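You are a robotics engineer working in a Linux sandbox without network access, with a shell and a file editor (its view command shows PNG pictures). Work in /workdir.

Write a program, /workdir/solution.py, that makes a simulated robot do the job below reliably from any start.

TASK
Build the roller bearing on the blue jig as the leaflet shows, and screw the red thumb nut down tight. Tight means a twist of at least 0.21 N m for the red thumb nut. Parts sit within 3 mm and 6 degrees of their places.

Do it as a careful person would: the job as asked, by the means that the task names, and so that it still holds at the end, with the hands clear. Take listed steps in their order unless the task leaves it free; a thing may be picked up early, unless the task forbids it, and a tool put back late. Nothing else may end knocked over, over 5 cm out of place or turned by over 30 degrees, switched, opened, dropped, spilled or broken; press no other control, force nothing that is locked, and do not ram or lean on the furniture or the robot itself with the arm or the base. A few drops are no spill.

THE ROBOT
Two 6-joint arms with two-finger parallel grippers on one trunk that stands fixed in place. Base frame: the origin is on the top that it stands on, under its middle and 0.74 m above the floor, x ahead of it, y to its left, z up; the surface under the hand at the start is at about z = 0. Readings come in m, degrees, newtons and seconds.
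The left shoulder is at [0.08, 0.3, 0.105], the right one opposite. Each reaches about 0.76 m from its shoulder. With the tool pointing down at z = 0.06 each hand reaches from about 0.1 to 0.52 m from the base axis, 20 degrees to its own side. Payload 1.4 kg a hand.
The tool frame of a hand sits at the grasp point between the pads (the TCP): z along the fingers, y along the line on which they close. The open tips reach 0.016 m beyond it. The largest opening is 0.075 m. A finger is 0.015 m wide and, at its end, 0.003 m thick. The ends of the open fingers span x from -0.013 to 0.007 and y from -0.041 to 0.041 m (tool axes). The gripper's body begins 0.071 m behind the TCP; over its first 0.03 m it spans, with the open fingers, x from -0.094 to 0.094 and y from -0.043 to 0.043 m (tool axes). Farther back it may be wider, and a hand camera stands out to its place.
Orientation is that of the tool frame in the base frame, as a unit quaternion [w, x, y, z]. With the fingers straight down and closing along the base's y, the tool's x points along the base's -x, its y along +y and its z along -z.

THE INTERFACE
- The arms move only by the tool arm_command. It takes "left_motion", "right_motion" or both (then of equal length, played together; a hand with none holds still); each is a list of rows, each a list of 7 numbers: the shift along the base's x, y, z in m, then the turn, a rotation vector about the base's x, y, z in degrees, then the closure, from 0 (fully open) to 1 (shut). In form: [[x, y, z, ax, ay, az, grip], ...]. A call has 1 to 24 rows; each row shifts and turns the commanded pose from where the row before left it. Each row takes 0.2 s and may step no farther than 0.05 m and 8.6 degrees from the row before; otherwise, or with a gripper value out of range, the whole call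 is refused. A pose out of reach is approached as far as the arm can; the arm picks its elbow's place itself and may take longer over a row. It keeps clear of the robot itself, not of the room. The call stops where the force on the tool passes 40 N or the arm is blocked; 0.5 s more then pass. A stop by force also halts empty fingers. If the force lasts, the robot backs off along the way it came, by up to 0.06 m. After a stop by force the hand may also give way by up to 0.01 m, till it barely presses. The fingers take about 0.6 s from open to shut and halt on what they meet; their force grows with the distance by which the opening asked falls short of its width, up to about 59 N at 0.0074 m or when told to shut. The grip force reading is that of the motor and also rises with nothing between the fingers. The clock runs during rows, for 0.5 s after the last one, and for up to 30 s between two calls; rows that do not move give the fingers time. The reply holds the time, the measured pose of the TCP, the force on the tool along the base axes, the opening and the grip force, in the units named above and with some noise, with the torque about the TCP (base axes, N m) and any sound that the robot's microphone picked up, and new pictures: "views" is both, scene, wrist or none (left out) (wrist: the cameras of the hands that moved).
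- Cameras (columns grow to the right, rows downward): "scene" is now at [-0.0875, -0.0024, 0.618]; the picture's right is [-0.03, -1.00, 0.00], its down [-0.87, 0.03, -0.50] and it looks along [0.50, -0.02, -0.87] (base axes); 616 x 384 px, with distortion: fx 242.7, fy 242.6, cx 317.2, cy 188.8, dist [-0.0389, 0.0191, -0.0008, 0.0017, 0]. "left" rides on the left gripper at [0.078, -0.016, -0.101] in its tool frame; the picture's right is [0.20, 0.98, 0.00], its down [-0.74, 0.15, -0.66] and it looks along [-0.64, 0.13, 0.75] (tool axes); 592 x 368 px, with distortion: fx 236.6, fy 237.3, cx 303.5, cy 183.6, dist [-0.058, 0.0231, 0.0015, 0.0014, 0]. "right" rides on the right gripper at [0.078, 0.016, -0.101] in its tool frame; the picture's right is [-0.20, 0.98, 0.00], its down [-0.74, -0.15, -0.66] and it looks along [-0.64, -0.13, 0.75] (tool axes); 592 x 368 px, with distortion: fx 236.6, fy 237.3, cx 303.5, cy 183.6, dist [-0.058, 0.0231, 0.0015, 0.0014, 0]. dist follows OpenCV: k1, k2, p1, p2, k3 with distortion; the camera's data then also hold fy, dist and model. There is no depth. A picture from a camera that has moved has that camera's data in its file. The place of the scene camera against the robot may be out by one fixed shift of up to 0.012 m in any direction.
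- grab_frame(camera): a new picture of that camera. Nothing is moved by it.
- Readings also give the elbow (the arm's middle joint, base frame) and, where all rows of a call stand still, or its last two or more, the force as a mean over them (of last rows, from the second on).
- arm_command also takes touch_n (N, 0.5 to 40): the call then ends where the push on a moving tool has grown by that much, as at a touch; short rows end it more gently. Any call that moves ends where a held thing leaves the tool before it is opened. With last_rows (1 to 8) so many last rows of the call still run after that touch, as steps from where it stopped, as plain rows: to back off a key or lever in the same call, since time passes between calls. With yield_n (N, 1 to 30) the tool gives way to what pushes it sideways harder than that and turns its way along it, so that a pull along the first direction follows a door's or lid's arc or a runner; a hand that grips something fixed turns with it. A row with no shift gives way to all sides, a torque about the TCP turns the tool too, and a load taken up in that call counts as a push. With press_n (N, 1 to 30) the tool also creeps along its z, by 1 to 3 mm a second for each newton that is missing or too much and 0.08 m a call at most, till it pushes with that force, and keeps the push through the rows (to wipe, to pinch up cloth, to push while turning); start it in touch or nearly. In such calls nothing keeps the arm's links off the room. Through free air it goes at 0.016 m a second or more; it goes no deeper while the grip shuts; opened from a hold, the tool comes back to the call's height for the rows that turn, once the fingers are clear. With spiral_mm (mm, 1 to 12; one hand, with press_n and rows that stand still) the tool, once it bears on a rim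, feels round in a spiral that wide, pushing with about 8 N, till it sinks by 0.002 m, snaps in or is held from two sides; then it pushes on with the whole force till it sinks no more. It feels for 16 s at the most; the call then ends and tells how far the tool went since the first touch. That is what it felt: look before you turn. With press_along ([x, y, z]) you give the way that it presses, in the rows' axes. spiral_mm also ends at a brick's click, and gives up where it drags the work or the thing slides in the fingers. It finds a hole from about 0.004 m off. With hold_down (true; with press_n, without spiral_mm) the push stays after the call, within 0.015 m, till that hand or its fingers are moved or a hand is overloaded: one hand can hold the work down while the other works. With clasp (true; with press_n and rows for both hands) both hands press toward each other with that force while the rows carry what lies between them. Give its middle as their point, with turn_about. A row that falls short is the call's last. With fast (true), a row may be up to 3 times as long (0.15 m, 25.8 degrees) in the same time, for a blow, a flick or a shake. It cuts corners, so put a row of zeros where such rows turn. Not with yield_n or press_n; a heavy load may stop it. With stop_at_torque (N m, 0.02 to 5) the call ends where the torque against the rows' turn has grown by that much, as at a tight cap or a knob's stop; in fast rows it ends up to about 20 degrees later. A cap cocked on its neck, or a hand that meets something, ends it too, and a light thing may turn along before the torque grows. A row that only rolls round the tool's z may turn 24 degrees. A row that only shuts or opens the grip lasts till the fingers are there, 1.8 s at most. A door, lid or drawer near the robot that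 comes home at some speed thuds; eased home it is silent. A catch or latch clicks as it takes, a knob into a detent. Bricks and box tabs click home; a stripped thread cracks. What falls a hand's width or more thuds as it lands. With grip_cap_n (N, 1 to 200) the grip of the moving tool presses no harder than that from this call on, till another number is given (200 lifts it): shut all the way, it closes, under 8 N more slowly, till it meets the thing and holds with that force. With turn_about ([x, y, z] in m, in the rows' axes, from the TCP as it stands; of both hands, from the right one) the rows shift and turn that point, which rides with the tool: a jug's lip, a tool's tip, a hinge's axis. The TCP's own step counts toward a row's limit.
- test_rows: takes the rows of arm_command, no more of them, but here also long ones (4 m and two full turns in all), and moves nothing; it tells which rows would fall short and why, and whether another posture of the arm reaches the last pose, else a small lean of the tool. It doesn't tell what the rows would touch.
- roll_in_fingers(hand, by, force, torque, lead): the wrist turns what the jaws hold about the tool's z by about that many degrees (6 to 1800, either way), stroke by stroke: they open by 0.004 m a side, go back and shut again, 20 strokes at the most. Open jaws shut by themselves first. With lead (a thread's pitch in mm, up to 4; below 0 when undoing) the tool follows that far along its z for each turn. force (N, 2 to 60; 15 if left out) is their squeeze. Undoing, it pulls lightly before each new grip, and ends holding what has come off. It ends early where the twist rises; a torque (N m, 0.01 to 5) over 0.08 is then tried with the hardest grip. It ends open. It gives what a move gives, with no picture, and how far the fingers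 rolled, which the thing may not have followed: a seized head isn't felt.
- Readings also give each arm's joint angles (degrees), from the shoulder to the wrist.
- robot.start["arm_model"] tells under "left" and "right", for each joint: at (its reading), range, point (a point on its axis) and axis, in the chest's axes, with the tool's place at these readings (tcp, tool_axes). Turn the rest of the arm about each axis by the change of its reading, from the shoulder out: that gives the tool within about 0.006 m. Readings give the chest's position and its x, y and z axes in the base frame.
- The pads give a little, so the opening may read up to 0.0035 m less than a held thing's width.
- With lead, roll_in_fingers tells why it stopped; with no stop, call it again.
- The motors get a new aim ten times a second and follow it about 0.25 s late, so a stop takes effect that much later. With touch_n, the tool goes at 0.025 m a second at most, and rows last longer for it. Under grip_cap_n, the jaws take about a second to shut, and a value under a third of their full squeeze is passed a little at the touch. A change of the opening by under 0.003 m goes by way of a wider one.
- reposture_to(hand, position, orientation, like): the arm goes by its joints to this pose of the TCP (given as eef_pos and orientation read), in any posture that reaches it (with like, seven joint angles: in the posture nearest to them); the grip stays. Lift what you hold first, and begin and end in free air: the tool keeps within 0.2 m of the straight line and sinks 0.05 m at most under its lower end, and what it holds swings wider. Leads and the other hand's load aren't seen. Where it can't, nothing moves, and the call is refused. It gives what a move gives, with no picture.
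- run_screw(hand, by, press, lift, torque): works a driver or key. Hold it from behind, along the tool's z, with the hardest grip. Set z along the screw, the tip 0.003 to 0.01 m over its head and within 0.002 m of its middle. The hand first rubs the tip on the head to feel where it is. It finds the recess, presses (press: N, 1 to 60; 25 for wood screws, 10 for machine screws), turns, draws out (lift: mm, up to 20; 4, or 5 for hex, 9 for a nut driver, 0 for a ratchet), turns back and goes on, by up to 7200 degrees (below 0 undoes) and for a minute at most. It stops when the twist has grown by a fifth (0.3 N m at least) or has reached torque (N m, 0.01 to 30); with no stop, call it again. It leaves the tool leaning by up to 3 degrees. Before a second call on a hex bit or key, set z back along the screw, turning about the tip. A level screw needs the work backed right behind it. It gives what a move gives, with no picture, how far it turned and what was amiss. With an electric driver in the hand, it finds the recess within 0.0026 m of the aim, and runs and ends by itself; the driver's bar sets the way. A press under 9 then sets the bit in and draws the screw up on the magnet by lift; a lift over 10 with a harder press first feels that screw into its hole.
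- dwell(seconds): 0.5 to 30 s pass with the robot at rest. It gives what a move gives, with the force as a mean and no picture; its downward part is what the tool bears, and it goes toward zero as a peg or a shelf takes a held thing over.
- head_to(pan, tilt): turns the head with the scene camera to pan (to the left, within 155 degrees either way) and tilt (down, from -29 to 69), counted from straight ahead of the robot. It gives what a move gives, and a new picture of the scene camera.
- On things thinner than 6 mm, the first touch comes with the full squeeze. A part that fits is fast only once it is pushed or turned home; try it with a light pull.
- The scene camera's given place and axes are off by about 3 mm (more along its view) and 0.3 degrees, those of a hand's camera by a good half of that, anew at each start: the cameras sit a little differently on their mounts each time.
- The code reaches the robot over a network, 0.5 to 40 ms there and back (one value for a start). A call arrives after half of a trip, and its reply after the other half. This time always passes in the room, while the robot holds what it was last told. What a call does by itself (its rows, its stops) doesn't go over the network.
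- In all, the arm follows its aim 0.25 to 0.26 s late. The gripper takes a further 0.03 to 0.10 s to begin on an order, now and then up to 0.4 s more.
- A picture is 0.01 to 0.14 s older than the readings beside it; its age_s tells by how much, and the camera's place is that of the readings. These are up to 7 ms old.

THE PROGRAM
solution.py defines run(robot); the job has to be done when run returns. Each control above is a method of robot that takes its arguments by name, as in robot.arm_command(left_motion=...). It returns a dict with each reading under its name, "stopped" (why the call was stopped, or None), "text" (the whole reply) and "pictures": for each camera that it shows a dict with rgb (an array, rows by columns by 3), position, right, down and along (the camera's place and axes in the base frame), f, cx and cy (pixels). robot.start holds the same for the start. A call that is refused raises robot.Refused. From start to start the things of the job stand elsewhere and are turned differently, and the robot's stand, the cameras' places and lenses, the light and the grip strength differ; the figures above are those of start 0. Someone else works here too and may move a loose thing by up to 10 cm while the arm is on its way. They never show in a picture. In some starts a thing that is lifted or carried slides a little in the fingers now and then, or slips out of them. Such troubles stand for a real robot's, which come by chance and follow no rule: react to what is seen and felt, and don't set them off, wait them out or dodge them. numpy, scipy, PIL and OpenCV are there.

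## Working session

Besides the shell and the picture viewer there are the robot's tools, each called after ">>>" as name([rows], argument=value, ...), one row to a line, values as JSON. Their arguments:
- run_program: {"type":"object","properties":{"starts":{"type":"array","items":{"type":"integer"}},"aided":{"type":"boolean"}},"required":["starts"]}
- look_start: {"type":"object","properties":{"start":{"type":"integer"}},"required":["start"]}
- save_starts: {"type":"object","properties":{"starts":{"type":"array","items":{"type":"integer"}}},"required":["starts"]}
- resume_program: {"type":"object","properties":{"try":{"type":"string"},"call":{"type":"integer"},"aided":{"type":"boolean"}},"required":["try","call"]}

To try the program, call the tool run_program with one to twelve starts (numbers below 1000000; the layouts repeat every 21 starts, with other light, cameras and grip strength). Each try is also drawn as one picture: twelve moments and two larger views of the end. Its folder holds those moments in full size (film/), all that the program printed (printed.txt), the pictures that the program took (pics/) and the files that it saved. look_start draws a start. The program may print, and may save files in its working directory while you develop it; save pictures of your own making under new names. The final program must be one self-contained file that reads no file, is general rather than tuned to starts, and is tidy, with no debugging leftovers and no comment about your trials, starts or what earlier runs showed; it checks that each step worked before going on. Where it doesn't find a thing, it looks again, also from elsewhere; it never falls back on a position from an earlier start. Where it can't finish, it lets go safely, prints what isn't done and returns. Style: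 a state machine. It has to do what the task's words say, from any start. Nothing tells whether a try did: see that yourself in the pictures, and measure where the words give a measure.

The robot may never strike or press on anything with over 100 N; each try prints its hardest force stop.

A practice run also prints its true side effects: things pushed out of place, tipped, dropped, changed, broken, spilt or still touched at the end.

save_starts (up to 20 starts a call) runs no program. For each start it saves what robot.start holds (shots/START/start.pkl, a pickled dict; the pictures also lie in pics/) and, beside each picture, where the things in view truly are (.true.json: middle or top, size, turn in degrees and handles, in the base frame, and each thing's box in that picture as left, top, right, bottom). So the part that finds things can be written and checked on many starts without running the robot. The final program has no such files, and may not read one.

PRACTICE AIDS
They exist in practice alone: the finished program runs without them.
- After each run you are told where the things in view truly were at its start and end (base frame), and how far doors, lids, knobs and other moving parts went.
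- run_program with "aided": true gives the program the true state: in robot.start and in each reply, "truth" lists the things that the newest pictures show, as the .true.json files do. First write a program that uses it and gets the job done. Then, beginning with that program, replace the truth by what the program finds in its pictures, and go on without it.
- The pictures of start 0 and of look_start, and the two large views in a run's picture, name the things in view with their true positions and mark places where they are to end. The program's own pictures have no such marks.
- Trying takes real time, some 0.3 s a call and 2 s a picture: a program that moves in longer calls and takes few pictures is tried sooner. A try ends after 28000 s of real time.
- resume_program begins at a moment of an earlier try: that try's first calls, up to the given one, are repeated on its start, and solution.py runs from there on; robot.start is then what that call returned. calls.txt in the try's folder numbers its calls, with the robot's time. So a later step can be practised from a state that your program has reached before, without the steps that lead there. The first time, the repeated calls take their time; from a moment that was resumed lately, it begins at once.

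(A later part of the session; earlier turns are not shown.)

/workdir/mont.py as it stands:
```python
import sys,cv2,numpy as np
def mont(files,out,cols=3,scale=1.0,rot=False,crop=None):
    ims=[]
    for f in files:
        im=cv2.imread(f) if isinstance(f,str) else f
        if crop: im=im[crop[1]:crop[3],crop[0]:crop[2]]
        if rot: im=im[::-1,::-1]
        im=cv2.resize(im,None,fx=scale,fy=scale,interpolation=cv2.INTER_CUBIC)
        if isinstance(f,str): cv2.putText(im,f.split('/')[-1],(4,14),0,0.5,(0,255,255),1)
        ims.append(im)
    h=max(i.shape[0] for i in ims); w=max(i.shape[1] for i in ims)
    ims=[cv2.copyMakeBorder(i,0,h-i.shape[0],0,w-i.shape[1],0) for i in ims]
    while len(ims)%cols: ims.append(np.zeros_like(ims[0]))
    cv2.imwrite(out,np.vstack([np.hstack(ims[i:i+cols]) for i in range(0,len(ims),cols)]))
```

```bash
cd /workdir && awk -F'[][]' '$2+0>=170 && $2+0<=300' runs/042_start10/trace.txt | cut -c1-220
```

```text
[170  467.6]     arm_command left 22 p [327.7 310.5  87.1] w 75.0 F [-0.2, -0.1, 0.1] T 0.03 4.2s
[170  467.6]       miss [-0.24  0.15  0.55 -0.63  0.04 -0.53] mm [-0.4  -0.87 -3.  ]
[170  467.6]       fit sight tray_shape sup 1.00 n 56 d [ 0.66 -1.46  0.31] [-0.35  0.    0.11]
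[170  467.6]       fit sight jig_shape sup 0.96 n 69 d [-0.29  0.54 -0.87] [ 1.11  0.62 -0.6 ]
[170  467.6]       look bias [-0.23  0.    0.36] [-0.09 -0.05  0.16]
[170  467.6] == choose 15
[170  467.6]    built [('inn', array([-0.83, -0.45]), -0.0), ('cag', array([-1.07, -0.33]), -0.1)] jig [319.02 220.5    0.  ] 0.9
[170  467.6]    move None cpu 0.1
[170  467.6] == search 15
[171  471.3]     arm_command left 14 p [228.3 232.4  92.2] w 75.0 F [1.1, -0.2, -0.4] T -0.03 3.0s
[171  471.3]       miss [-0.17  0.35  0.24 -0.22 -0.11 -0.06] mm [-0.62 -0.73 -2.  ]
[171  471.3]       fit sight tray_shape sup 0.99 n 181 d [-0.44  0.64  0.65] [ 0.05  0.07 -0.03]
[171  471.3]       fit sight jig_shape sup 0.75 n 58 d [-0.29  0.35  0.9 ] [ 0.05 -0.49  0.2 ]
[171  471.3]       look bias [ 0.08 -0.11 -0.15] [0.01 0.   0.01]
[171  471.3]    KNOWN [] true [(array([165., 242.,  14.]), 13)]
[171  471.3] == choose 15
[171  471.3]    built [('inn', array([-0.83, -0.45]), -0.0), ('cag', array([-1.07, -0.33]), -0.1)] jig [319.04 220.5    0.  ] 0.9
[171  471.3]    move None cpu 0.1
[171  471.3] == search 15
[172  483.7]     arm_command left 14 p [307.1 135.5  89.2] w 75.0 F [-0.6, 0.5, 0.8] T 0.0 8.5s
[172  483.7]       miss [-0.01 -0.06  0.4   0.11 -0.14  0.12] mm [-2.45  0.6  -1.21]
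[172  483.7]       fit sight tray_shape sup 0.87 n 52 d [-0.34 -0.83  2.12] [-1.13  0.21 -0.25]
[172  483.7]       fit sight jig_shape sup 0.97 n 73 d [ 0.43 -0.35 -0.84] [-0.42 -0.4  -0.55]
[172  483.7]       look bias [0.17 0.26 0.54] [-0.05  0.01  0.23]
[172  483.7]    KNOWN [] true [(array([165., 242.,  14.]), 13)]
[172  483.7] == choose 15
[172  483.7]    built [('inn', array([-0.83, -0.45]), -0.0), ('cag', array([-1.07, -0.33]), -0.1)] jig [319.03 220.51   0.  ] 0.9
[172  483.7]    move None cpu 0.1
[172  483.7] == search 15
[173  499.5]     arm_command left 21 p [219.4 246.7  92.3] w 75.0 F [-0.1, -0.8, 0.5] T 0.04 10.5s
[173  499.5]       miss [-0.22  0.14  0.19 -0.16 -0.08 -0.49] mm [-0.9  -0.77 -1.15]
[173  499.5]       fit sight tray_shape sup 0.98 n 125 d [-0.47 -0.36  0.13] [ 0.23 -0.14 -0.13]
[173  499.5]       fit sight jig_shape sup 0.90 n 81 d [-0.06 -0.84 -0.18] [ 0.19 -0.58 -0.03]
[173  499.5]       look bias [0.2  0.41 0.1 ] [-0.02  0.02  0.19]
[173  499.5]    KNOWN [('angle ring', True, array([164., 240.,  14.]), 13, 0.8)] true [(array([165., 242.,  14.]), 13)]
[173  499.5] == choose 15
[173  499.5]    built [('inn', array([-0.83, -0.45]), -0.0), ('cag', array([-1.07, -0.33]), -0.1)] jig [319.02 220.52   0.  ] 0.9
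[173  499.5]    move ('left', 'angle ring', array([165.7 , 239.38,   7.3 ]), 'pitch -22', 'cost 2.06', 'q', array([ -9.55, -13.92,  39.67,  76.32,  -8.43, -14.41]), 'direct', False) cpu 3.6
[173  499.5] == approach 15
[174  514.5]     reposture_to left 0 p [219.7 246.5  92.4] w 75.0 F [0.1, -0.3, -0.7] T 0.0 8.1s
[175  517.8]     arm_command left 14 p [164.8 246.5  84.7] w 75.0 F [0.7, -0.4, -0.4] T -0.05 4.0s
[175  517.8]       miss [-0.15  0.38  0.14 -0.36  0.06  0.28] mm [ 0.45  0.01 -1.63]
[175  517.8]       fit sight tray_shape sup 1.00 n 157 d [-0.99  0.52  0.53] [0.14 0.14 0.09]
[175  517.8]       fit sight jig_shape sup 1.00 n 37 d [-0.58  0.04 -0.4 ] [-0.18  0.05 -0.09]
[175  517.8]       look bias [ 0.38 -0.04  0.12] [-0.01 -0.11  0.  ]
[175  517.8]       fit fit_tumbled filled_cage sup 0.86 n 152 d [-0.91 -0.07  0.29] [-0.07  2.92 -0.22]
[175  517.8]    KNOWN [('angle ring', True, array([164., 240.,  14.]), 11, 0.86)] true [(array([165., 242.,  14.]), 13)]
[175  517.8] == grasp 15
[176  517.8]     test_rows {'left_motion': [[0.0010811441777678898, -0.0007094953148285565, -0.0058615402411198725, -0.7193434434749827, 0.2514829267329422, -0.7917740098217033, 0.0], [0.0007259642249898279, -0.000226902
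[177  520.6]     arm_command left 10 p [165.5 246.9  32.5] w 75.0 F [0.1, 0.7, 0.6] T -0.02 1.6s
[177  520.6]       miss [ 0.25  0.25  0.05 -0.16  0.01  0.12] mm [ 0.24  0.57 -0.81]
[177  520.6]       swung [-0.31  0.19 -0.22] part-goal [ 0.37  0.61 -1.01] q [ -8.87  -6.11  47.66  63.48  -9.01 -13.53]
[177  520.6]       trim miss [ 0.31 -0.19  0.22]
[178  522.0]     arm_command left 1 p [164.3 245.9  35.1] w 55.2 F [1.1, -0.4, 1.5] T 0.01 2.2s
[178  522.0]       fit sight tray_shape sup 0.97 n 66 d [-0.51  1.37  1.84] [-0.22  0.12  0.06]
[178  522.0]       fit sight jig_shape sup 1.00 n 15 d [0.24 0.   0.22] [-0.04  0.03  0.05]
[178  522.0]       look bias [-0.13 -0.12 -0.27] [ 0.05  0.09 -0.11]
[178  522.0]       fit measure_held filled_cage sup 0.48 n 56 d [-1.5  -1.24 -1.06] [ 0.01  0.05 -0.  ]
[178  522.0]       fit measure_held filled_cage sup 0.59 n 70 d [-3.7   1.36  0.21] [-0.01  0.01 -0.  ]
[178  522.0]       fit measure_held filled_cage sup 0.58 n 69 d [-3.77  1.4  -2.69] [-0.02  0.01 -0.  ]
[178  522.0]       fit measure_held filled_cage sup 0.55 n 65 d [-1.16 -1.17 -1.69] [0.03 0.03 0.  ]
[178  522.0]       fit measure_held filled_cage sup 0.59 n 71 d [-0.58 -1.68 -0.6 ] [0.02 0.01 0.  ]
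[178  522.0]       fit measure_held filled_cage sup 0.56 n 69 d [ 0.53 -3.    0.61] [ 0.   -0.02  0.  ]
[178  522.0]       held False [-3.1   2.   23.92] [ 22.22  -0.21 -52.81] vs plan [2.1  1.9  0.91]
[178  522.0] == set_down 15
[179  525.1]     arm_command left 12 p [307.8 372.4  78.5] w 55.2 F [-1.5, 0.2, -2.2] T 0.01 4.1s
[179  525.1]       miss [ 0.07  0.12  0.37 -0.33  0.14 -0.22] mm [-0.65  0.37 -1.98]
[179  525.1]       fit sight jig_shape sup 0.89 n 47 d [-0.67 -0.79 -0.1 ] [-0.11 -0.18 -0.11]
[179  525.1]       look bias [ 0.18  0.53 -0.02] [ 0.04 -0.04  0.18]
[180  528.0]     arm_command left 11 p [307.5 369.4  30.9] w 55.2 F [1.1, -0.5, 1.1] T 0.01 3.1s
[180  528.0]       miss [-0.04 -0.28  0.04  0.94 -0.12 -0.04] mm [-2.76 -1.32  3.53]
[181  530.3]     arm_command left 8 p [301.  367.3  82.1] w 67.1 F [-1.2, 0.2, -0.7] T 0.03 1.8s
[181  530.3]       miss [ 0.07  0.13  1.11  0.03  0.05 -0.02] mm [-5.13 -0.93 -2.74]
[181  530.3] == choose 15
[181  530.3]    built [('inn', array([-0.83, -0.45]), -0.0), ('cag', array([-1.07, -0.33]), -0.1)] jig [319.17 220.5    0.  ] 0.9
[181  530.3]    move ('left', 'angle ring', array([297.17, 373.29,   0.  ]), 'pitch 0', 'cost 0.00', 'q', array([15.3 ,  9.39, 16.5 , 68.24,  0.54,  2.99]), 'direct', True) cpu 0.1
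[181  530.3] == approach 15
[182  531.2]     reposture_to left 0 p [300.9 367.3  82.1] w 67.1 F [0.3, -0.5, -0.4] T 0.01 0.6s
[183  532.9]     arm_command left 6 p [298.7 370.4  75.2] w 75.2 F [1.4, 0.1, -0.3] T 0.0 2.0s
[183  532.9]       miss [-0.07  0.36 -0.17  0.11  0.05  0.03] mm [ 0.27 -0.07 -0.77]
[183  532.9]       fit sight jig_shape sup 0.80 n 40 d [-0.33 -1.45  0.07] [-0.85 -0.51 -1.47]
[183  532.9]       look bias [ 0.  0. -0.] [ 0. -0. -0.]
[183  532.9]       fit fit_tumbled filled_cage sup 0.92 n 161 d [ 0.94  0.35 -0.72] [ 0.66 -1.25  0.  ]
[183  532.9]       fit fit_tumbled filled_cage sup 0.79 n 95 d [-0.7  -0.25 -0.41] [ 1.6  -5.04  0.  ]
[183  532.9]    KNOWN [('angle ring', False, array([294., 369.,   7.]), 0, 1.0)] true [(array([297., 369.,   7.]), 0)]
[183  532.9] == grasp 15
[184  535.6]     arm_command left 10 p [295.5 365.   22.6] w 75.2 F [-2.2, -1.0, -0.4] T -0.04 1.9s
[184  535.6]       miss [-0.04 -0.36  0.5  -0.25  0.06 -0.28] mm [-1.33 -0.56 -0.35]
[184  535.6]       swung [-0.18 -0.24  0.13] part-goal [-1.16 -0.74 -0.56] q [14.58 11.58 26.5  55.41  0.71  2.01]
[184  535.6]       trim miss [ 0.18  0.24 -0.13]
[185  537.0]     arm_command left 1 p [295.5 365.   22.7] w 54.9 F [-1.0, -0.9, -0.1] T -0.04 2.2s
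[185  537.0]       fit sight jig_shape sup 0.93 n 38 d [0.4  0.68 0.37] [ 0.6   0.05 -0.11]
[185  537.0]       look bias [-0.65 -0.33 -0.37] [-0.08  0.16  0.02]
[185  537.0]       fit measure_held filled_cage sup 0.79 n 92 d [ 0.81  0.35 -0.85] [-0.01 -0.05  0.  ]
[185  537.0]       fit measure_held filled_cage sup 0.79 n 93 d [ 0.88  0.37 -0.94] [-0.   -0.08  0.  ]
[185  537.0]       fit measure_held filled_cage sup 0.79 n 92 d [ 0.82  0.35 -3.87] [-0.01 -0.06  0.  ]
[185  537.0]       fit measure_held filled_cage sup 0.79 n 93 d [0.93 0.41 1.97] [ 0.01 -0.11  0.  ]
[185  537.0]       fit measure_held filled_cage sup 0.80 n 94 d [0.98 0.43 4.9 ] [ 0.02 -0.13  0.  ]
[185  537.0]       fit measure_held filled_cage sup 0.65 n 79 d [ 5.55  2.63 -2.24] [-0.06  0.08  0.  ]
[185  537.0]       held True [-2.86  0.04 23.19] [  0.09   0.21 -57.3 ] vs plan [-2.82  0.13 -0.11]
[185  537.0] == carry 15
[186  540.0]     arm_command left 11 p [312.3 222.1 112.8] w 54.9 F [-1.2, 0.7, -3.1] T -0.04 3.7s
[186  540.0]       miss [-0.38 -0.39  0.85  0.02 -0.34 -0.05] mm [-4.48 -1.6  -1.11]
[186  540.0]       fit sight tray_shape sup 0.98 n 199 d [-0.15  1.71  0.14] [0.19 0.08 0.09]
[186  540.0]       fit sight jig_shape sup 0.97 n 95 d [-0.64  1.53 -0.06] [ 0.47 -0.29  0.19]
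[186  540.0]       look bias [ 0.36 -1.06  0.2 ] [-0.2  -0.1  -0.15]
[186  540.0]       fit measure_held filled_cage sup 0.92 n 108 d [-0.72 -0.04  0.88] [ 0.13  0.28 -0.  ]
[186  540.0]       held True [-2.17 -0.19 22.32] [ -0.21   0.16 -57.3 ] vs plan [-2.25 -0.12 -0.98]
[187  542.4]     arm_command left 9 p [319.4 227.1  84.3] w 54.9 F [1.9, -0.6, -1.0] T -0.01 3.2s
[187  542.4]       miss [ 0.01  0.56 -0.21  0.13  0.24 -0.15] mm [ 0.42  0.52 -1.58]
[187  542.4] == line_up 15
[187  542.4]       fit sight tray_shape sup 0.95 n 125 d [-0.42  1.02  1.03] [ 0.18  0.13 -0.04]
[187  542.4]       fit sight jig_shape sup 0.99 n 91 d [ 0.18 -0.03 -0.56] [-0.23 -0.27 -0.02]
[187  542.4]       look bias [-0.16  0.04  0.57] [ 0.02 -0.02 -0.  ]
[187  542.4]       fit measure_held filled_cage sup 0.91 n 106 d [0.03 0.07 0.01] [0.01 0.08 0.  ]
[187  542.4]       held True [-2.18 -0.11 22.31] [ -0.29   0.18 -57.29] vs plan [-2.29 -0.04 -0.99]
[187  542.4]       swung [ 1.28 -0.1  -0.77] part-goal [1.14 2.27 6.05] tilt [-1.05 -0.23] q [-16.24  11.79  11.28  69.2    0.76   0.51]
[188  543.6]     arm_command left 3 p [318.4 224.7  84.4] w 54.9 F [0.7, -0.1, -1.2] T 0.0 1.4s
[189  544.7]     arm_command left 3 p [318.5 224.2  84.6] w 54.9 F [0.3, 0.1, -1.5] T 0.03 1.4s
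[190  545.8]     arm_command left 3 p [318.7 224.4  84.6] w 54.9 F [-0.9, -0.7, -1.8] T 0.04 1.2s
[191  546.9]     arm_command left 3 p [318.8 225.   84.5] w 54.9 F [0.5, -0.8, -1.2] T 0.03 1.2s
[192  548.0]     arm_command left 3 p [319.  225.   84.4] w 54.9 F [-0.5, -0.7, -0.8] T -0.01 1.1s
[193  549.2]     arm_command left 3 p [320.4 224.3  84.2] w 54.9 F [-1.0, 1.2, -1.6] T 0.01 1.3s
[194  550.3]     arm_command left 3 p [319.1 224.6  84.3] w 54.9 F [-0.3, 0.4, -1.3] T -0.03 1.1s
[195  551.4]     arm_command left 3 p [318.9 224.5  84.4] w 54.9 F [0.3, 0.0, -1.3] T -0.02 1.0s
[195  551.4]       trim miss [-1.31 -0.02 -0.01]
[196  552.1]     arm_command left 1 p [319.  224.5  84.4] w 54.9 F [0.0, 0.4, -0.9] T -0.03 1.5s
[196  552.1]       fit sight tray_shape sup 0.94 n 136 d [ 0.13 -0.54 -0.14] [-0.07 -0.02 -0.16]
[196  552.1]       fit sight jig_shape sup 0.99 n 91 d [-0.16 -0.02 -0.24] [-0.14 -0.07  0.  ]
[196  552.1]       look bias [ 0.13 -0.    0.24] [ 0.02 -0.05 -0.02]
[196  552.1]       fit measure_held filled_cage sup 0.83 n 96 d [-0.03 -0.05  0.07] [ 0.  0. -0.]
[196  552.1]       fit measure_held filled_cage sup 0.83 n 96 d [-0.05 -0.04  0.09] [ 0.    0.01 -0.  ]
[196  552.1]       fit measure_held filled_cage sup 0.84 n 97 d [-0.1  -0.03 -2.85] [ 0.02  0.07 -0.  ]
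[196  552.1]       fit measure_held filled_cage sup 0.82 n 96 d [-0.   -0.04  3.03] [-0.01 -0.01 -0.  ]
[196  552.1]       fit measure_held filled_cage sup 0.67 n 81 d [ 5.96  0.11 -4.48] [ 0.01 -0.05  0.  ]
[196  552.1]       fit measure_held filled_cage sup 0.69 n 82 d [1.37 0.18 3.67] [ 0.92  3.54 -0.01]
[196  552.1]       held True [-2.15 -0.17 22.24] [ -0.29   0.17 -57.29] vs plan [-2.27 -0.1  -1.06]
[196  552.1]       swung [1.31 0.08 0.05] part-goal [ 1.26 -0.55  6.05] tilt [-0.98  0.59] q [-16.29  11.81  11.2   69.19  -0.08   0.5 ]
[197  553.4]     arm_command left 3 p [318.8 224.7  84.4] w 54.9 F [-0.7, -0.6, -1.6] T 0.05 1.1s
[197  553.4]       trim miss [-1.31 -0.05 -0.05]
[197  553.4] == insert 15
[197  553.4]       swung [ 1.71 -0.04  0.03] part-goal [ 1.05 -0.43  8.  ] tilt [-0.93  0.57] q [-16.27  11.81  11.22  69.23  -0.08   0.51]
[198  555.9]     arm_command left 10 p [318.3 224.6  65.6] w 54.9 F [1.1, -0.1, -0.7] T 0.0 2.3s
[198  555.9]       miss [-0.05  0.54 -0.41  0.32 -0.01  0.01] mm [ 0.35 -0.36 -0.68]
[199  557.2]     arm_command left 4 p [318.2 224.6  65.7] w 54.9 F [0.1, 0.6, 1.6] T 0.02 1.5s
[199  557.2]       miss [-0.05 -0.16 -0.49  0.54  0.01  0.01] mm [ 0.37 -0.3   2.86]
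[199  557.2] == release 15
[200  559.6]     arm_command left 8 p [319.2 223.9 108.7] w 61.2 F [1.6, -0.6, 0.0] T -0.03 2.5s
[200  559.6]       miss [-0.02  0.28 -0.12 -0.07 -0.09 -0.02] mm [ 0.7  -0.6  -0.86]
[200  559.6] == inspect 15
[200  559.6]       fit sight tray_shape sup 0.96 n 165 d [-0.75  0.46  1.1 ] [ 0.16  0.08 -0.14]
[200  559.6]       fit sight jig_shape sup 0.77 n 78 d [ 0.14 -0.42 -0.21] [-0.02 -0.2  -0.13]
[200  559.6]       look bias [ 0.23  0.13 -0.52] [0.01 0.03 0.09]
[200  559.6]       fit <genexpr> angle_ring_shape sup 0.84 n 65 d [-0.47 -0.12  0.31] [ 0.01 -0.    0.  ]
[200  559.6] == choose 16
[200  559.6]    built [('inn', array([-0.83, -0.45]), -0.0), ('cag', array([-1.07, -0.33]), -0.1)] jig [319.47 220.5    0.  ] 0.9
[200  559.6]    move ('left', 'clamp disc', array([195.16, 228.09,   0.  ]), 'pitch 0', 'cost 0.05', 'q', array([-35.34, -15.21,  40.4 ,  68.71,  -0.19,  42.35]), 'direct', True) cpu 0.2
[200  559.6] == approach 16
[201  562.6]     arm_command left 11 p [198.9 235.3  72.1] w 72.1 F [1.4, 0.4, 0.5] T -0.03 2.7s
[201  562.6]       miss [-0.18  0.54 -0.37 -0.   -0.08 -0.41] mm [ 0.62 -1.57  0.02]
[201  562.6]       fit sight tray_shape sup 1.00 n 67 d [-0.57  0.1   1.12] [ 0.3  -0.13 -0.04]
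[201  562.6]       fit sight jig_shape sup 0.97 n 71 d [-0.11 -0.79  0.92] [ 0.32 -0.08  0.02]
[201  562.6]       look bias [-0.03  0.45 -0.37] [0.07 0.1  0.08]
[201  562.6]    KNOWN [('clamp disc', False, array([194., 229.,   5.]), 0, 1.0)] true []
[201  562.6] == grasp 16
[202  565.4]     arm_command left 11 p [198.9 236.5  17.7] w 72.1 F [-0.3, -0.2, 0.8] T 0.01 2.0s
[202  565.4]       miss [ 0.02  0.45 -0.09 -0.19  0.13  0.11] mm [ 0.83  0.   -0.84]
[202  565.4]       swung [-0.39  0.3  -0.16] part-goal [ 0.81  0.04 -1.07] q [-35.79 -10.89  50.22  54.32   0.09  42.08]
[203  566.5]     arm_command left 3 p [198.6 236.7  17.8] w 72.1 F [0.1, 0.3, -0.9] T 0.02 0.8s
[204  567.7]     arm_command left 3 p [198.5 236.9  17.8] w 72.1 F [-0.2, -0.2, -1.1] T -0.01 0.8s
[205  568.8]     arm_command left 3 p [198.4 236.7  18. ] w 72.1 F [0.1, 0.7, -0.5] T -0.01 0.9s
[206  569.9]     arm_command left 3 p [198.6 236.6  17.9] w 72.1 F [-0.3, -1.0, -0.1] T 0.0 0.7s
< truncated lines 173-483 >
...re_held close_nut_shape sup 0.83 n 40 d [ 0.14 -0.03 -0.16] [ 0.    0.35 -0.  ]
[271  689.5]       fit measure_held close_nut_shape sup 0.90 n 43 d [-0.32  0.02 -2.82] [ 0.03  0.45 -0.  ]
[271  689.5]       fit measure_held close_nut_shape sup 0.77 n 37 d [ 0.4  -0.03  2.62] [-0.01  0.35 -0.  ]
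[271  689.5]       fit measure_held close_nut_shape sup 0.67 n 32 d [ 1.41 -0.01  4.95] [-0.09 -0.42  0.  ]
[271  689.5]       fit measure_held close_nut_shape sup 0.21 n 11 d [-4.04 -1.46 -3.71] [ 0.4   2.61 -0.01]
[271  689.5]       held True [ 2.84 -0.42 17.76] [-12.17   0.1  -55.99] vs plan [-1.41 -0.38 -1.78]
[271  689.5]       swung [1.85 0.26 0.29] part-goal [ 1.46 -1.42  8.71] tilt [-1.16  0.58] q [-16.36   0.66  17.7   61.52   1.28  -4.71]
[272  690.7]     arm_command left 3 p [322.1 223.7 104.5] w 30.9 F [-0.2, 0.3, -0.2] T 0.0 1.6s
[273  691.8]     arm_command left 3 p [322.  224.3 104.4] w 30.9 F [-0.6, 0.2, 0.2] T 0.03 1.5s
[274  692.9]     arm_command left 3 p [321.9 224.3 104.4] w 30.9 F [-0.2, 0.0, -0.1] T -0.02 1.5s
[275  694.0]     arm_command left 3 p [320.6 224.9 104.3] w 30.9 F [1.2, 0.1, 0.1] T -0.04 1.4s
[276  695.1]     arm_command left 3 p [320.7 224.8 104.3] w 30.9 F [-0.4, 0.2, -0.6] T -0.01 1.6s
[277  696.2]     arm_command left 3 p [321.9 224.3 104.4] w 30.9 F [0.0, 1.3, 0.8] T -0.02 1.4s
[277  696.2]       trim miss [-1.85 -0.07 -0.01]
[277  696.2] == insert 17
[277  696.2]       swung [ 2.27  0.02 -0.1 ] part-goal [ 0.93  0.01 10.59] tilt [-1.07  0.14] q [-16.4    0.67  17.71  61.71   1.71  -4.71]
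[278  698.6]     arm_command left 9 p [321.  224.4  98.3] w 30.9 F [-1.5, 1.5, 8.4] T -0.02 3.3s
[278  698.6]       miss [-0.02 -1.28 -1.33  1.61  0.26 -0.07] mm [ 0.04  0.61 11.47]
[279  700.8]     arm_command left 8 p [318.4 223.4 102.9] w 30.9 F [1.7, 1.1, -0.3] T -0.03 3.7s
[279  700.8]       miss [ 0.01 -0.09  0.12 -0.09 -0.11  0.15] mm [-0.22 -0.09 -0.16]
[279  700.8] == line_up 17
[279  700.8]       fit sight tray_shape sup 0.97 n 111 d [-0.71  0.52  0.97] [0.27 0.01 0.05]
[279  700.8]       fit sight jig_shape sup 0.97 n 59 d [-0.51 -0.56 -0.09] [ 0.17 -0.1  -0.08]
[279  700.8]       look bias [0.26 0.42 0.12] [ 0.03 -0.04  0.08]
[279  700.8]       fit measure_held close_nut_shape sup 0.81 n 39 d [ 0.1   0.13 -0.04] [-0.07 -0.2  -0.  ]
[279  700.8]       fit measure_held close_nut_shape sup 0.77 n 37 d [ 0.55  0.03 -0.37] [-0.11 -0.47  0.  ]
[279  700.8]       fit measure_held close_nut_shape sup 0.83 n 40 d [-0.47  0.23 -2.62] [-0.05 -0.08 -0.  ]
[279  700.8]       fit measure_held close_nut_shape sup 0.73 n 35 d [0.9  0.03 2.38] [-0.12 -0.6   0.  ]
[279  700.8]       fit measure_held close_nut_shape sup 0.67 n 32 d [1.43 0.02 5.01] [-0.17 -0.86  0.  ]
[279  700.8]       fit measure_held close_nut_shape sup 0.22 n 11 d [-3.96 -1.26 -3.66] [ 0.4   2.49 -0.01]
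[279  700.8]       held True [ 2.78 -0.27 17.82] [-11.96   0.14 -56.03] vs plan [-1.4  -0.23 -1.74]
[279  700.8]       swung [1.56 0.04 0.17] part-goal [ 0.56 -0.74  7.24] tilt [-1.85  0.63] q [-16.61  -0.58  19.31  60.72   1.32  -4.39]
[280  702.0]     arm_command left 3 p [318.6 223.9 103. ] w 30.9 F [0.4, -0.9, -0.9] T -0.02 1.4s
[281  703.1]     arm_command left 3 p [318.7 224.4 102.9] w 30.9 F [0.6, 0.5, -0.2] T 0.01 1.1s
[281  703.1]       trim miss [-1.57 -0.05 -0.02]
[281  703.1] == insert 17
[281  703.1]       swung [ 2.    0.01 -0.18] part-goal [0.87 0.32 9.26] tilt [-1.95  0.29] q [-16.62  -0.59  19.31  60.71   1.7   -4.39]
[282  705.4]     arm_command left 9 p [318.1 224.2  97.3] w 30.9 F [-1.4, 0.5, 7.3] T -0.01 2.8s
[282  705.4]       miss [-0.02 -1.2  -1.26  1.47  0.16 -0.01] mm [ 0.19  0.33 10.68]
[283  707.6]     arm_command left 8 p [318.  221.8 101.5] w 30.9 F [2.1, -1.1, 0.8] T -0.02 4.2s
[283  707.6]       miss [-0.05  0.38 -0.01 -0.11 -0.13 -0.26] mm [ 0.26 -0.89 -1.6 ]
[283  707.6] == line_up 17
[283  707.6]       fit sight tray_shape sup 0.97 n 112 d [-0.68  0.86  0.79] [ 0.31 -0.06  0.06]
[283  707.6]       fit sight jig_shape sup 0.97 n 60 d [ 0.28 -0.05 -0.21] [-0.06 -0.16 -0.1 ]
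[283  707.6]       look bias [-0.23  0.09  0.18] [-0.02  0.04  0.07]
[283  707.6]       fit measure_held close_nut_shape sup 0.85 n 41 d [ 0.   -0.18 -0.12] [-0.01  0.23 -0.  ]
[283  707.6]       fit measure_held close_nut_shape sup 0.88 n 42 d [-0.25 -0.16  0.07] [-0.    0.31 -0.  ]
[283  707.6]       fit measure_held close_nut_shape sup 0.90 n 43 d [-0.57 -0.12 -2.69] [ 0.04  0.5  -0.  ]
[283  707.6]       fit measure_held close_nut_shape sup 0.85 n 41 d [ 0.24 -0.19  2.71] [-0.04  0.12 -0.  ]
[283  707.6]       fit measure_held close_nut_shape sup 0.81 n 39 d [ 0.64 -0.23  5.43] [-0.08 -0.1  -0.  ]
[283  707.6]       fit measure_held close_nut_shape sup 0.20 n 10 d [-3.98 -0.62 -3.86] [ 0.36  2.41 -0.02]
[283  707.6]       held True [ 2.78 -0.45 17.95] [-12.18   0.19 -55.99] vs plan [-1.47 -0.38 -1.6 ]
[283  707.6]       swung [1.22 0.07 0.7 ] part-goal [ 0.11 -2.4   5.68] tilt [-0.96  0.74] q [-16.8   -0.03  19.07  60.97   1.3   -5.36]
[284  708.8]     arm_command left 3 p [318.5 223.9 101.7] w 30.9 F [1.1, -0.7, -1.0] T 0.06 1.7s
[285  709.9]     arm_command left 3 p [318.6 224.  101.7] w 30.9 F [-0.4, 1.3, -0.3] T -0.02 1.5s
[285  709.9]       trim miss [-1.22 -0.07 -0.07]
[285  709.9] == insert 17
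[285  709.9]       swung [ 1.7   0.04 -0.13] part-goal [0.9  0.14 7.86] tilt [-1.19 -0.06] q [-16.84  -0.02  19.02  61.03   2.18  -5.32]
[286  712.2]     arm_command left 9 p [318.1 224.   97.5] w 30.9 F [-0.6, 0.8, 7.6] T -0.03 2.9s
[286  712.2]       miss [ 0.1  -1.17 -1.27  1.47  0.   -0.01] mm [ 0.26  0.41 10.65]
[287  714.4]     arm_command left 8 p [320.9 224.9 103.3] w 30.9 F [-0.1, -0.4, -0.5] T 0.02 3.7s
[287  714.4]       miss [ 0.01 -0.33  0.27 -0.11 -0.06  0.15] mm [-0.73  0.23  0.26]
[287  714.4] == line_up 17
[287  714.4]       fit sight tray_shape sup 0.97 n 107 d [-0.66  1.41  1.71] [0.21 0.2  0.02]
[287  714.4]       fit sight jig_shape sup 0.97 n 59 d [ 0.01  0.05 -0.02] [ 0.23 -0.14 -0.12]
[287  714.4]       look bias [-0.03  0.    0.04] [-0.05  0.03  0.1 ]
[287  714.4]       fit measure_held close_nut_shape sup 0.85 n 41 d [ 0.09  0.01 -0.04] [-0.08 -0.15 -0.  ]
[287  714.4]       fit measure_held close_nut_shape sup 0.85 n 41 d [ 0.27  0.   -0.15] [-0.1  -0.29 -0.  ]
[287  714.4]       fit measure_held close_nut_shape sup 0.83 n 40 d [ 0.01  0.04 -2.97] [-0.06 -0.11 -0.  ]
[287  714.4]       fit measure_held close_nut_shape sup 0.73 n 35 d [1.06 0.   2.28] [-0.13 -0.5  -0.  ]
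[287  714.4]       fit measure_held close_nut_shape sup 0.69 n 33 d [ 1.65 -0.02  4.86] [-0.17 -0.74 -0.  ]
[287  714.4]       fit measure_held close_nut_shape sup 0.22 n 11 d [-3.86 -0.97 -3.7 ] [ 0.39  2.51 -0.01]
[287  714.4]       held True [ 2.7  -0.42 18.01] [-12.02   0.24 -56.02] vs plan [-1.5  -0.34 -1.55]
[287  714.4]       swung [ 1.62 -0.07 -0.06] part-goal [0.27 0.09 7.52] tilt [-1.87  0.68] q [-16.27  -0.29  18.91  60.69   1.48  -4.39]
[287  714.4]       trim miss [-1.62  0.07  0.06]
[287  714.4] == insert 17
[287  714.4]       swung [ 2.05 -0.11 -0.06] part-goal [0.27 0.09 9.52] tilt [-1.87  0.68] q [-16.27  -0.29  18.91  60.69   1.48  -4.39]
[288  716.8]     arm_command left 9 p [320.1 224.4  97.8] w 30.9 F [-2.0, 0.4, 7.4] T 0.0 3.1s
[288  716.8]       miss [-0.05 -1.63 -0.88  1.2   0.05 -0.09] mm [-0.51 -0.   10.96]
[288  716.8] PRINT Setback: the thumb nut did not go in
[288  716.8] == recover 17
[288  716.8] == set_down 17
[289  720.1]     arm_command left 13 p [184.1  75.8  67.7] w 30.9 F [-0.1, 0.8, -0.4] T 0.01 5.3s
[289  720.1]       miss [ 0.37 -0.15  0.74 -0.57 -0.46  0.44] mm [-0.05  1.52 -2.54]
[289  720.1]       fit sight tray_shape sup 1.00 n 159 d [-0.15  0.4   0.97] [ 0.04 -0.11  0.08]
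[289  720.1]       fit sight jig_shape sup 0.96 n 44 d [0.21 0.1  0.28] [0.04 0.01 0.02]
[289  720.1]       look bias [-0.27 -0.04 -0.06] [-0.    0.03 -0.01]
[290  722.5]     arm_command left 9 p [182.3  78.9  21. ] w 30.9 F [-0.5, 1.3, 7.7] T 0.02 2.6s
[290  722.5]       miss [ 0.1  -0.74 -0.71  2.69 -0.02  0.03] mm [-2.53  5.45  6.15]
[291  725.8]     arm_command left 7 p [183.4  79.   76.1] w 42.6 F [0.9, 0.2, -0.7] T -0.01 3.3s
[291  725.8]       miss [-0.07 -0.24  0.31 -0.46 -0.05  0.  ] mm [-0.16 -0.62 -0.39]
[291  725.8] == choose 17
[291  725.8]    built [('inn', array([-0.83, -0.45]), -0.0), ('cag', array([-1.07, -0.33]), -0.1)] jig [319.66 220.54   0.  ] 0.9
[291  725.8]    move ('left', 'thumb nut', array([176.91,  65.74,   0.  ]), 'pitch 0', 'cost 0.94', 'q', array([-61.04,   9.57,  16.21,  67.61,  -0.33,   1.46]), 'direct', True) cpu 0.7
[291  725.8] == approach 17
[292  727.3]     reposture_to left 0 p [183.6  79.   76.1] w 42.6 F [-1.0, 0.8, -0.3] T 0.03 1.3s
[293  728.8]     arm_command left 5 p [181.5  80.4  73.2] w 49.8 F [-0.5, 0.6, -0.9] T 0.0 2.5s
[293  728.8]       miss [-0.13 -0.1   0.68 -0.47 -0.06 -0.01] mm [-1.35  0.93 -2.3 ]
[293  728.8]       fit sight tray_shape sup 0.83 n 124 d [ 1.66 -2.65 -1.37] [ 0.2  -0.86  0.35]
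[293  728.8]       fit sight jig_shape sup 0.94 n 51 d [ 0.06  0.75 -0.04] [ 0.27 -0.01  0.13]
[293  728.8]       look bias [-0.19 -0.4   0.23] [-0.09 -0.03 -0.1 ]
[293  728.8]       fit fit_tumbled filled_cage sup 0.88 n 37 d [-1.32  2.1   3.12] [-0.18 -4.5   0.  ]
[293  728.8]       fit fit_tumbled filled_cage sup 0.71 n 48 d [-1.25  0.79  4.55] [ 1.11 -1.68  0.  ]
[293  728.8]    KNOWN [('thumb nut', False, array([178.,  65.,   8.]), 0, 0.95)] true []
[293  728.8] == grasp 17
[294  731.7]     arm_command left 11 p [184.5  77.8  21.5] w 49.8 F [0.2, 0.3, 0.3] T -0.01 2.4s
[294  731.7]       miss [ 0.13 -0.03  0.01 -0.02 -0.1   0.25] mm [0.47 0.18 0.07]
[294  731.7]       swung [-0.05  0.04 -0.23] part-goal [ 0.64  0.29 -0.24] q [-60.73  13.45  24.36  55.32  -0.51   1.98]
[294  731.7]       trim miss [ 0.05 -0.04  0.23]
[295  733.1]     arm_command left 1 p [184.4  77.8  21.5] w 30.7 F [-0.3, -1.2, 0.3] T -0.01 2.6s
[295  733.1]       fit sight tray_shape sup 1.00 n 83 d [-0.81  0.32  1.24] [ 0.02  0.04 -0.09]
[295  733.1]       fit sight jig_shape sup 1.00 n 40 d [-0.02 -0.02  0.08] [-0.05 -0.03 -0.01]
[295  733.1]       look bias [-0.05  0.02 -0.06] [0.01 0.01 0.01]
[295  733.1]       fit measure_held close_nut_shape sup 0.74 n 34 d [-0.42  0.   -1.41] [ 0.04  0.02 -0.  ]
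[295  733.1]       fit measure_held close_nut_shape sup 0.74 n 34 d [-0.37 -0.12 -1.55] [ 0.04  0.01 -0.  ]
[295  733.1]       fit measure_held close_nut_shape sup 0.74 n 34 d [-0.42 -0.04 -4.44] [ 0.04  0.02 -0.  ]
[295  733.1]       fit measure_held close_nut_shape sup 0.72 n 33 d [-0.25 -0.28  1.21] [ 0.03  0.01 -0.  ]
[295  733.1]       fit measure_held close_nut_shape sup 0.74 n 34 d [-0.15 -0.36  4.05] [ 0.03  0.   -0.  ]
[295  733.1]       fit measure_held close_nut_shape sup 0.72 n 33 d [-0.02 -0.56  6.77] [ 0.02 -0.   -0.  ]
[295  733.1]       held True [-0.13 -0.29 20.83] [  0.01  -0.21 -57.3 ] vs plan [-0.12 -0.36  0.83]
[295  733.1] == carry 17
[296  736.9]     arm_command left 15 p [321.4 225.8 110.2] w 30.7 F [0.6, -0.1, 0.0] T 0.04 5.7s
[296  736.9]       miss [-0.07  0.4   0.07 -0.26  0.4  -0.13] mm [ 1.01  0.48 -2.28]
[296  736.9]       fit sight tray_shape sup 0.94 n 123 d [-0.32 -1.03 -0.03] [-0.16  0.06 -0.25]
[296  736.9]       fit sight jig_shape sup 0.99 n 80 d [-0.83 -0.53  0.03] [-0.19 -0.29 -0.19]
[296  736.9]       look bias [ 0.6   0.45 -0.04] [ 0.03 -0.07  0.12]
[296  736.9]       fit measure_held close_nut_shape sup 0.72 n 33 d [-0.06 -0.12  0.12] [0.11 0.69 0.  ]
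[296  736.9]       fit measure_held close_nut_shape sup 0.89 n 42 d [-3.48  0.53  3.84] [ 1.7  11.49  0.09]
[296  736.9]       fit measure_held close_nut_shape sup 0.87 n 41 d [-3.72  0.55  1.13] [ 1.74 11.66  0.09]
[296  736.9]       fit measure_held close_nut_shape sup 0.75 n 36 d [-0.92 -0.05  3.82] [0.56 3.75 0.03]
[296  736.9]       fit measure_held close_nut_shape sup 0.75 n 36 d [-0.55 -0.12  6.43] [0.48 3.13 0.02]
[296  736.9]       fit measure_held close_nut_shape sup 0.74 n 35 d [-0.06 -0.11  8.92] [0.28 1.87 0.01]
[296  736.9]       held True [ 3.42 -0.26 17.02] [-11.52  -0.16 -56.13] vs plan [-0.6  -0.32 -2.57]
[297  739.1]     arm_command left 8 p [320.3 223.7 102. ] w 30.7 F [0.8, -0.1, -0.2] T -0.01 3.7s
[297  739.1]       miss [ 0.02  0.02  0.13 -0.12  0.22 -0.22] mm [ 0.07  0.55 -0.68]
[297  739.1] == line_up 17
[297  739.1]       fit sight tray_shape sup 0.96 n 106 d [-0.88  1.02  0.63] [0.32 0.03 0.02]
[297  739.1]       fit sight jig_shape sup 0.95 n 59 d [-0.01  0.16 -0.23] [-0.07  0.05 -0.15]
[297  739.1]       look bias [ 0.04 -0.03  0.21] [-0.05 -0.02  0.1 ]
[297  739.1]       fit measure_held close_nut_shape sup 0.89 n 42 d [-0.11  0.02  0.06] [ 0.03  0.49 -0.  ]
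[297  739.1]       fit measure_held close_nut_shape sup 0.91 n 43 d [-0.22  0.04  0.12] [ 0.05  0.57 -0.  ]
[297  739.1]       held True [ 3.51 -0.26 16.94] [-12.    -0.11 -56.02] vs plan [-0.68 -0.3  -2.61]
[297  739.1]       swung [ 1.5  -0.11  0.08] part-goal [-0.03 -0.28  6.97] tilt [-1.09  0.24] q [-16.42   0.52  18.4   61.3    1.42  -4.79]
[298  740.3]     arm_command left 3 p [320.9 223.5 102.2] w 30.7 F [-0.1, 0.8, -0.8] T -0.02 1.6s
[298  740.3]       trim miss [-1.52 -0.   -0.08]
[298  740.3] == insert 17
[298  740.3]       swung [ 1.98 -0.01  0.09] part-goal [ 0.57 -0.5   9.18] tilt [-1.22  0.3 ] q [-16.42   0.51  18.37  61.19   1.39  -4.79]
[299  742.6]     arm_command left 9 p [320.4 223.8  97.4] w 30.7 F [-1.7, 0.4, 8.6] T 0.0 3.1s
[299  742.6]       miss [ 0.03 -1.26 -1.36  1.59 -0.06  0.09] mm [ 0.11 -0.   11.44]
[300  744.8]     arm_command left 8 p [320.7 223.8 101.6] w 30.7 F [1.9, 0.8, 0.2] T 0.04 4.7s
[300  744.8]       miss [ 0.    0.4  -0.25  0.08  0.04  0.01] mm [ 0.82 -0.1  -0.64]
[300  744.8] == line_up 17
[300  744.8]       fit sight tray_shape sup 0.96 n 106 d [-0.91  1.    1.18] [ 0.23 -0.01  0.05]
[300  744.8]       fit sight jig_shape sup 0.97 n 59 d [ 0.05 -0.21 -0.48] [-0.01 -0.24 -0.13]
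[300  744.8]       look bias [-0.17  0.24  0.44] [-0.02  0.01  0.1 ]
[300  744.8]       fit measure_held close_nut_shape sup 0.87 n 41 d [-0.07 -0.01  0.  ] [-0.02  0.11 -0.  ]
[300  744.8]       fit measure_held close_nut_shape sup 0.87 n 41 d [-0.19 -0.02  0.1 ] [ 0.02  0.3  -0.  ]
[300  744.8]       fit measure_held close_nut_shape sup 0.89 n 42 d [-0.64  0.01 -2.56] [ 0.03  0.44 -0.  ]
[300  744.8]       fit measure_held close_nut_shape sup 0.87 n 41 d [ 0.3  -0.03  2.73] [-0.04  0.04 -0.  ]
[300  744.8]       fit measure_held close_nut_shape sup 0.83 n 40 d [ 0.87 -0.09  5.31] [-0.08 -0.16 -0.  ]
[300  744.8]       fit measure_held close_nut_shape sup 0.21 n 10 d [-3.94 -0.49 -3.84] [ 0.39  2.46 -0.01]
[300  744.8]       held True [ 3.58 -0.28 16.93] [-12.11  -0.07 -56.  ] vs plan [-0.65 -0.31 -2.62]
[300  744.8]       swung [ 1.49  0.12 -0.01] part-goal [ 1.02 -0.28  6.94] tilt [-1.25  0.31] q [-16.4    0.31  18.7   60.88   1.32  -4.3 ]
```

```bash
cd /workdir && cat dev.py | head -80; ls runs/042_start10 | grep view | tr '\n' ' ' | cut -c1-1500
```

```text
from scipy.optimize import least_squares
import glob,pickle,json,sys,time
exec(''.join(open(f).read() for f in sorted(glob.glob('/workdir/src/*.py'))))
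np.set_printoptions(precision=4,suppress=True,linewidth=200)
from mont import mont
def start(i): return pickle.load(open(f'/workdir/shots/{i}/start.pkl','rb'))
def truth(i,cams=('scene','left','right')):
    out={}
    for c in cams:
        for t in json.load(open(f'/workdir/shots/{i}/pics/000_{c}.true.json'))['things']: out[(t['name'],tuple(t['centre']))]=t
    return list(out.values())
def bgr(v): return np.clip(v.rgb[...,::-1]*255,0,255).astype(np.uint8)
def tool_read(r,h):
    q=r[h+'_orientation']; return Pose(r[h+'_eef_pos'],Rotation.from_quat([*q[1:],q[0]]).as_matrix())
def draw(v,edges,centre,half,out=450,label='',flip=True,gain=1.0):
    uv=v.project(np.array(centre)[None])[0]; s=out/(2*half*v.focal[0]/v.pose.to_local(np.array(centre))[2]); f=-s if flip else s
    M=np.array([[f,0,out/2-f*uv[0]],[0,f,out/2-f*uv[1]]]); b=np.clip(bgr(v)*gain,0,255).astype(np.uint8); im=cv2.warpAffine(b,M,(out,out),flags=cv2.INTER_CUBIC)
    cols=[(0,0,255),(255,0,255),(0,255,255),(255,128,0)]
    for k,e in enumerate(edges):
        if e is None: continue
        pts=e.points if hasattr(e,'points') else e
        if len(pts)==0: continue
        for p in v.project(pts)@M[:,:2].T+M[:,2]: cv2.circle(im,tuple(int(t) for t in (p*8).round()),8,cols[k%4],-1,cv2.LINE_AA,3)
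    cv2.putText(im,label,(4,16),0,0.5,(0,255,255),1); return im
class _Up(pickle.Unpickler):
    def persistent_load(self,k): return None if k=='robot' else k[1] if isinstance(k,tuple) else globals()[k]
def load(f): return _Up(open(f,'rb')).load()
def lview(run,n):
    d=load(f'/workdir/runs/{run}/view{n:03d}.pkl'); v=View.__new__(View); v.__dict__.update(d)
    v.raw=cv2.imdecode(d['raw8'],1).astype(np.float32)/255; v.hidden=cv2.imdecode(d['hid8'],0); v.rgb=v.raw*d['gain'].astype(np.float32); v.n=n; v.run=run; v.__dict__.setdefault('fits',[]); return v
def views(run): return sorted(int(f[-7:-4]) for f in glob.glob(f'/workdir/runs/{run}/view*.pkl'))
def overlay(v,scale=1.0,label=''):
    im=cv2.resize(bgr(v),None,fx=scale,fy=scale,interpolation=cv2.INTER_CUBIC)
    for who,nm,p0,p1,cam,sup in v.fits:
        if nm not in globals(): continue
        e=globals()[nm](p1.to_local(cam.p)).moved(p1)
        for p in (v.project(e.points,cam)+0.5)*scale-0.5:
            if abs(p).max()<1e4: cv2.circle(im,tuple(int(t) for t in (p*8).round()),7,(0,0,255) if sup>0.7 else (255,0,255),-1,cv2.LINE_AA,3)
    im=im[::-1,::-1].copy(); cv2.putText(im,f'{v.n} {v.phase} {label}',(4,16),0,0.5,(0,255,255),1); return im
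def plot(series,w=600,h=260,label='',lim=None):
    im=np.full((h,w,3),255,np.uint8); X=np.concatenate([s[0] for s in series]); Y=np.concatenate([s[1] for s in series])
    x0,x1,y0,y1=X.min(),X.max(),*(lim or (Y.min(),Y.max()))
    for k,(x,y) in enumerate(series):
        p=np.c_[10+(np.array(x)-x0)/(x1-x0+1e-9)*(w-20),h-10-(np.array(y)-y0)/(y1-y0+1e-9)*(h-30)].astype(np.int32); c=[(0,0,255),(255,0,0),(0,150,0),(0,150,200),(150,0,150)][k%5]
        cv2.polylines(im,[p],False,c,1,cv2.LINE_AA)
        for t in p: cv2.circle(im,tuple(int(u) for u in t),2,c,-1)
    cv2.putText(im,f'{label} x {x0:.2f}..{x1:.2f} y {y0:.2f}..{y1:.2f}',(4,14),0,0.45,(0,0,0),1); cv2.rectangle(im,(0,0),(w-1,h-1),(0,0,0)); return im
def close(v,half=0.035,out=400,edges=True,centre=None,label=''):
    P=v.tool@v.held if v.held else None; E=[]
    if edges:
        for who,nm,p0,p1,cam,sup in v.fits:
            if nm in globals() and who!='sight': E.append(globals()[nm](p1.to_local(cam.p)).moved(p1))
    c=centre if centre is not None else (P.to_world(UP*v.kind.height/2) if P else v.tool.to_world(np.array([0,0,0.025])))
    return draw(v,E,c,half,out,f'{v.n} {v.phase} {label}')
def follows(run):
    f=open(f'/workdir/runs/{run}/follow.pkl','rb'); out=[]
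    while True:
        try: out.append(pickle.load(f))
        except EOFError: return out
view015.pkl view016.pkl view022.pkl view025.pkl view026.pkl view034.pkl view035.pkl view036.pkl view038.pkl view042.pkl view044.pkl view049.pkl view055.pkl view056.pkl view057.pkl view059.pkl view061.pkl view062.pkl view066.pkl view068.pkl view069.pkl view070.pkl view078.pkl view079.pkl view085.pkl view088.pkl view089.pkl view093.pkl view095.pkl view096.pkl view097.pkl view106.pkl view107.pkl view112.pkl view113.pkl view123.pkl view126.pkl view127.pkl view130.pkl view133.pkl view136.pkl view139.pkl view140.pkl view148.pkl view149.pkl view150.pkl view151.pkl view152.pkl view153.pkl view155.pkl view160.pkl view163.pkl view169.pkl view170.pkl view171.pkl view172.pkl view173.pkl view175.pkl view178.pkl view179.pkl view183.pkl view185.pkl view186.pkl view187.pkl view196.pkl view200.pkl view201.pkl view208.pkl view211.pkl view212.pkl view214.pkl view217.pkl view218.pkl view222.pkl view224.pkl view225.pkl view226.pkl view236.pkl view245.pkl view247.pkl view250.pkl view254.pkl view258.pkl view260.pkl view261.pkl view262.pkl view271.pkl view279.pkl view283.pkl view287.pkl view289.pkl view293.pkl view295.pkl view296.pkl view297.pkl view300.pkl view310.pkl view315.pkl view325.pkl view335.pkl view339.pkl view341.pkl view342.pkl view343.pkl view352.pkl view357.pkl view361.pkl view363.pkl view366.pkl view370.pkl view372.pkl view373.pkl view374.pkl view377.pkl view383.pkl view388.pkl view393.pkl view399.pkl view403.pkl view405.pkl view406.pkl view407.pkl view415.pkl view419.pkl view424.pkl 
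```

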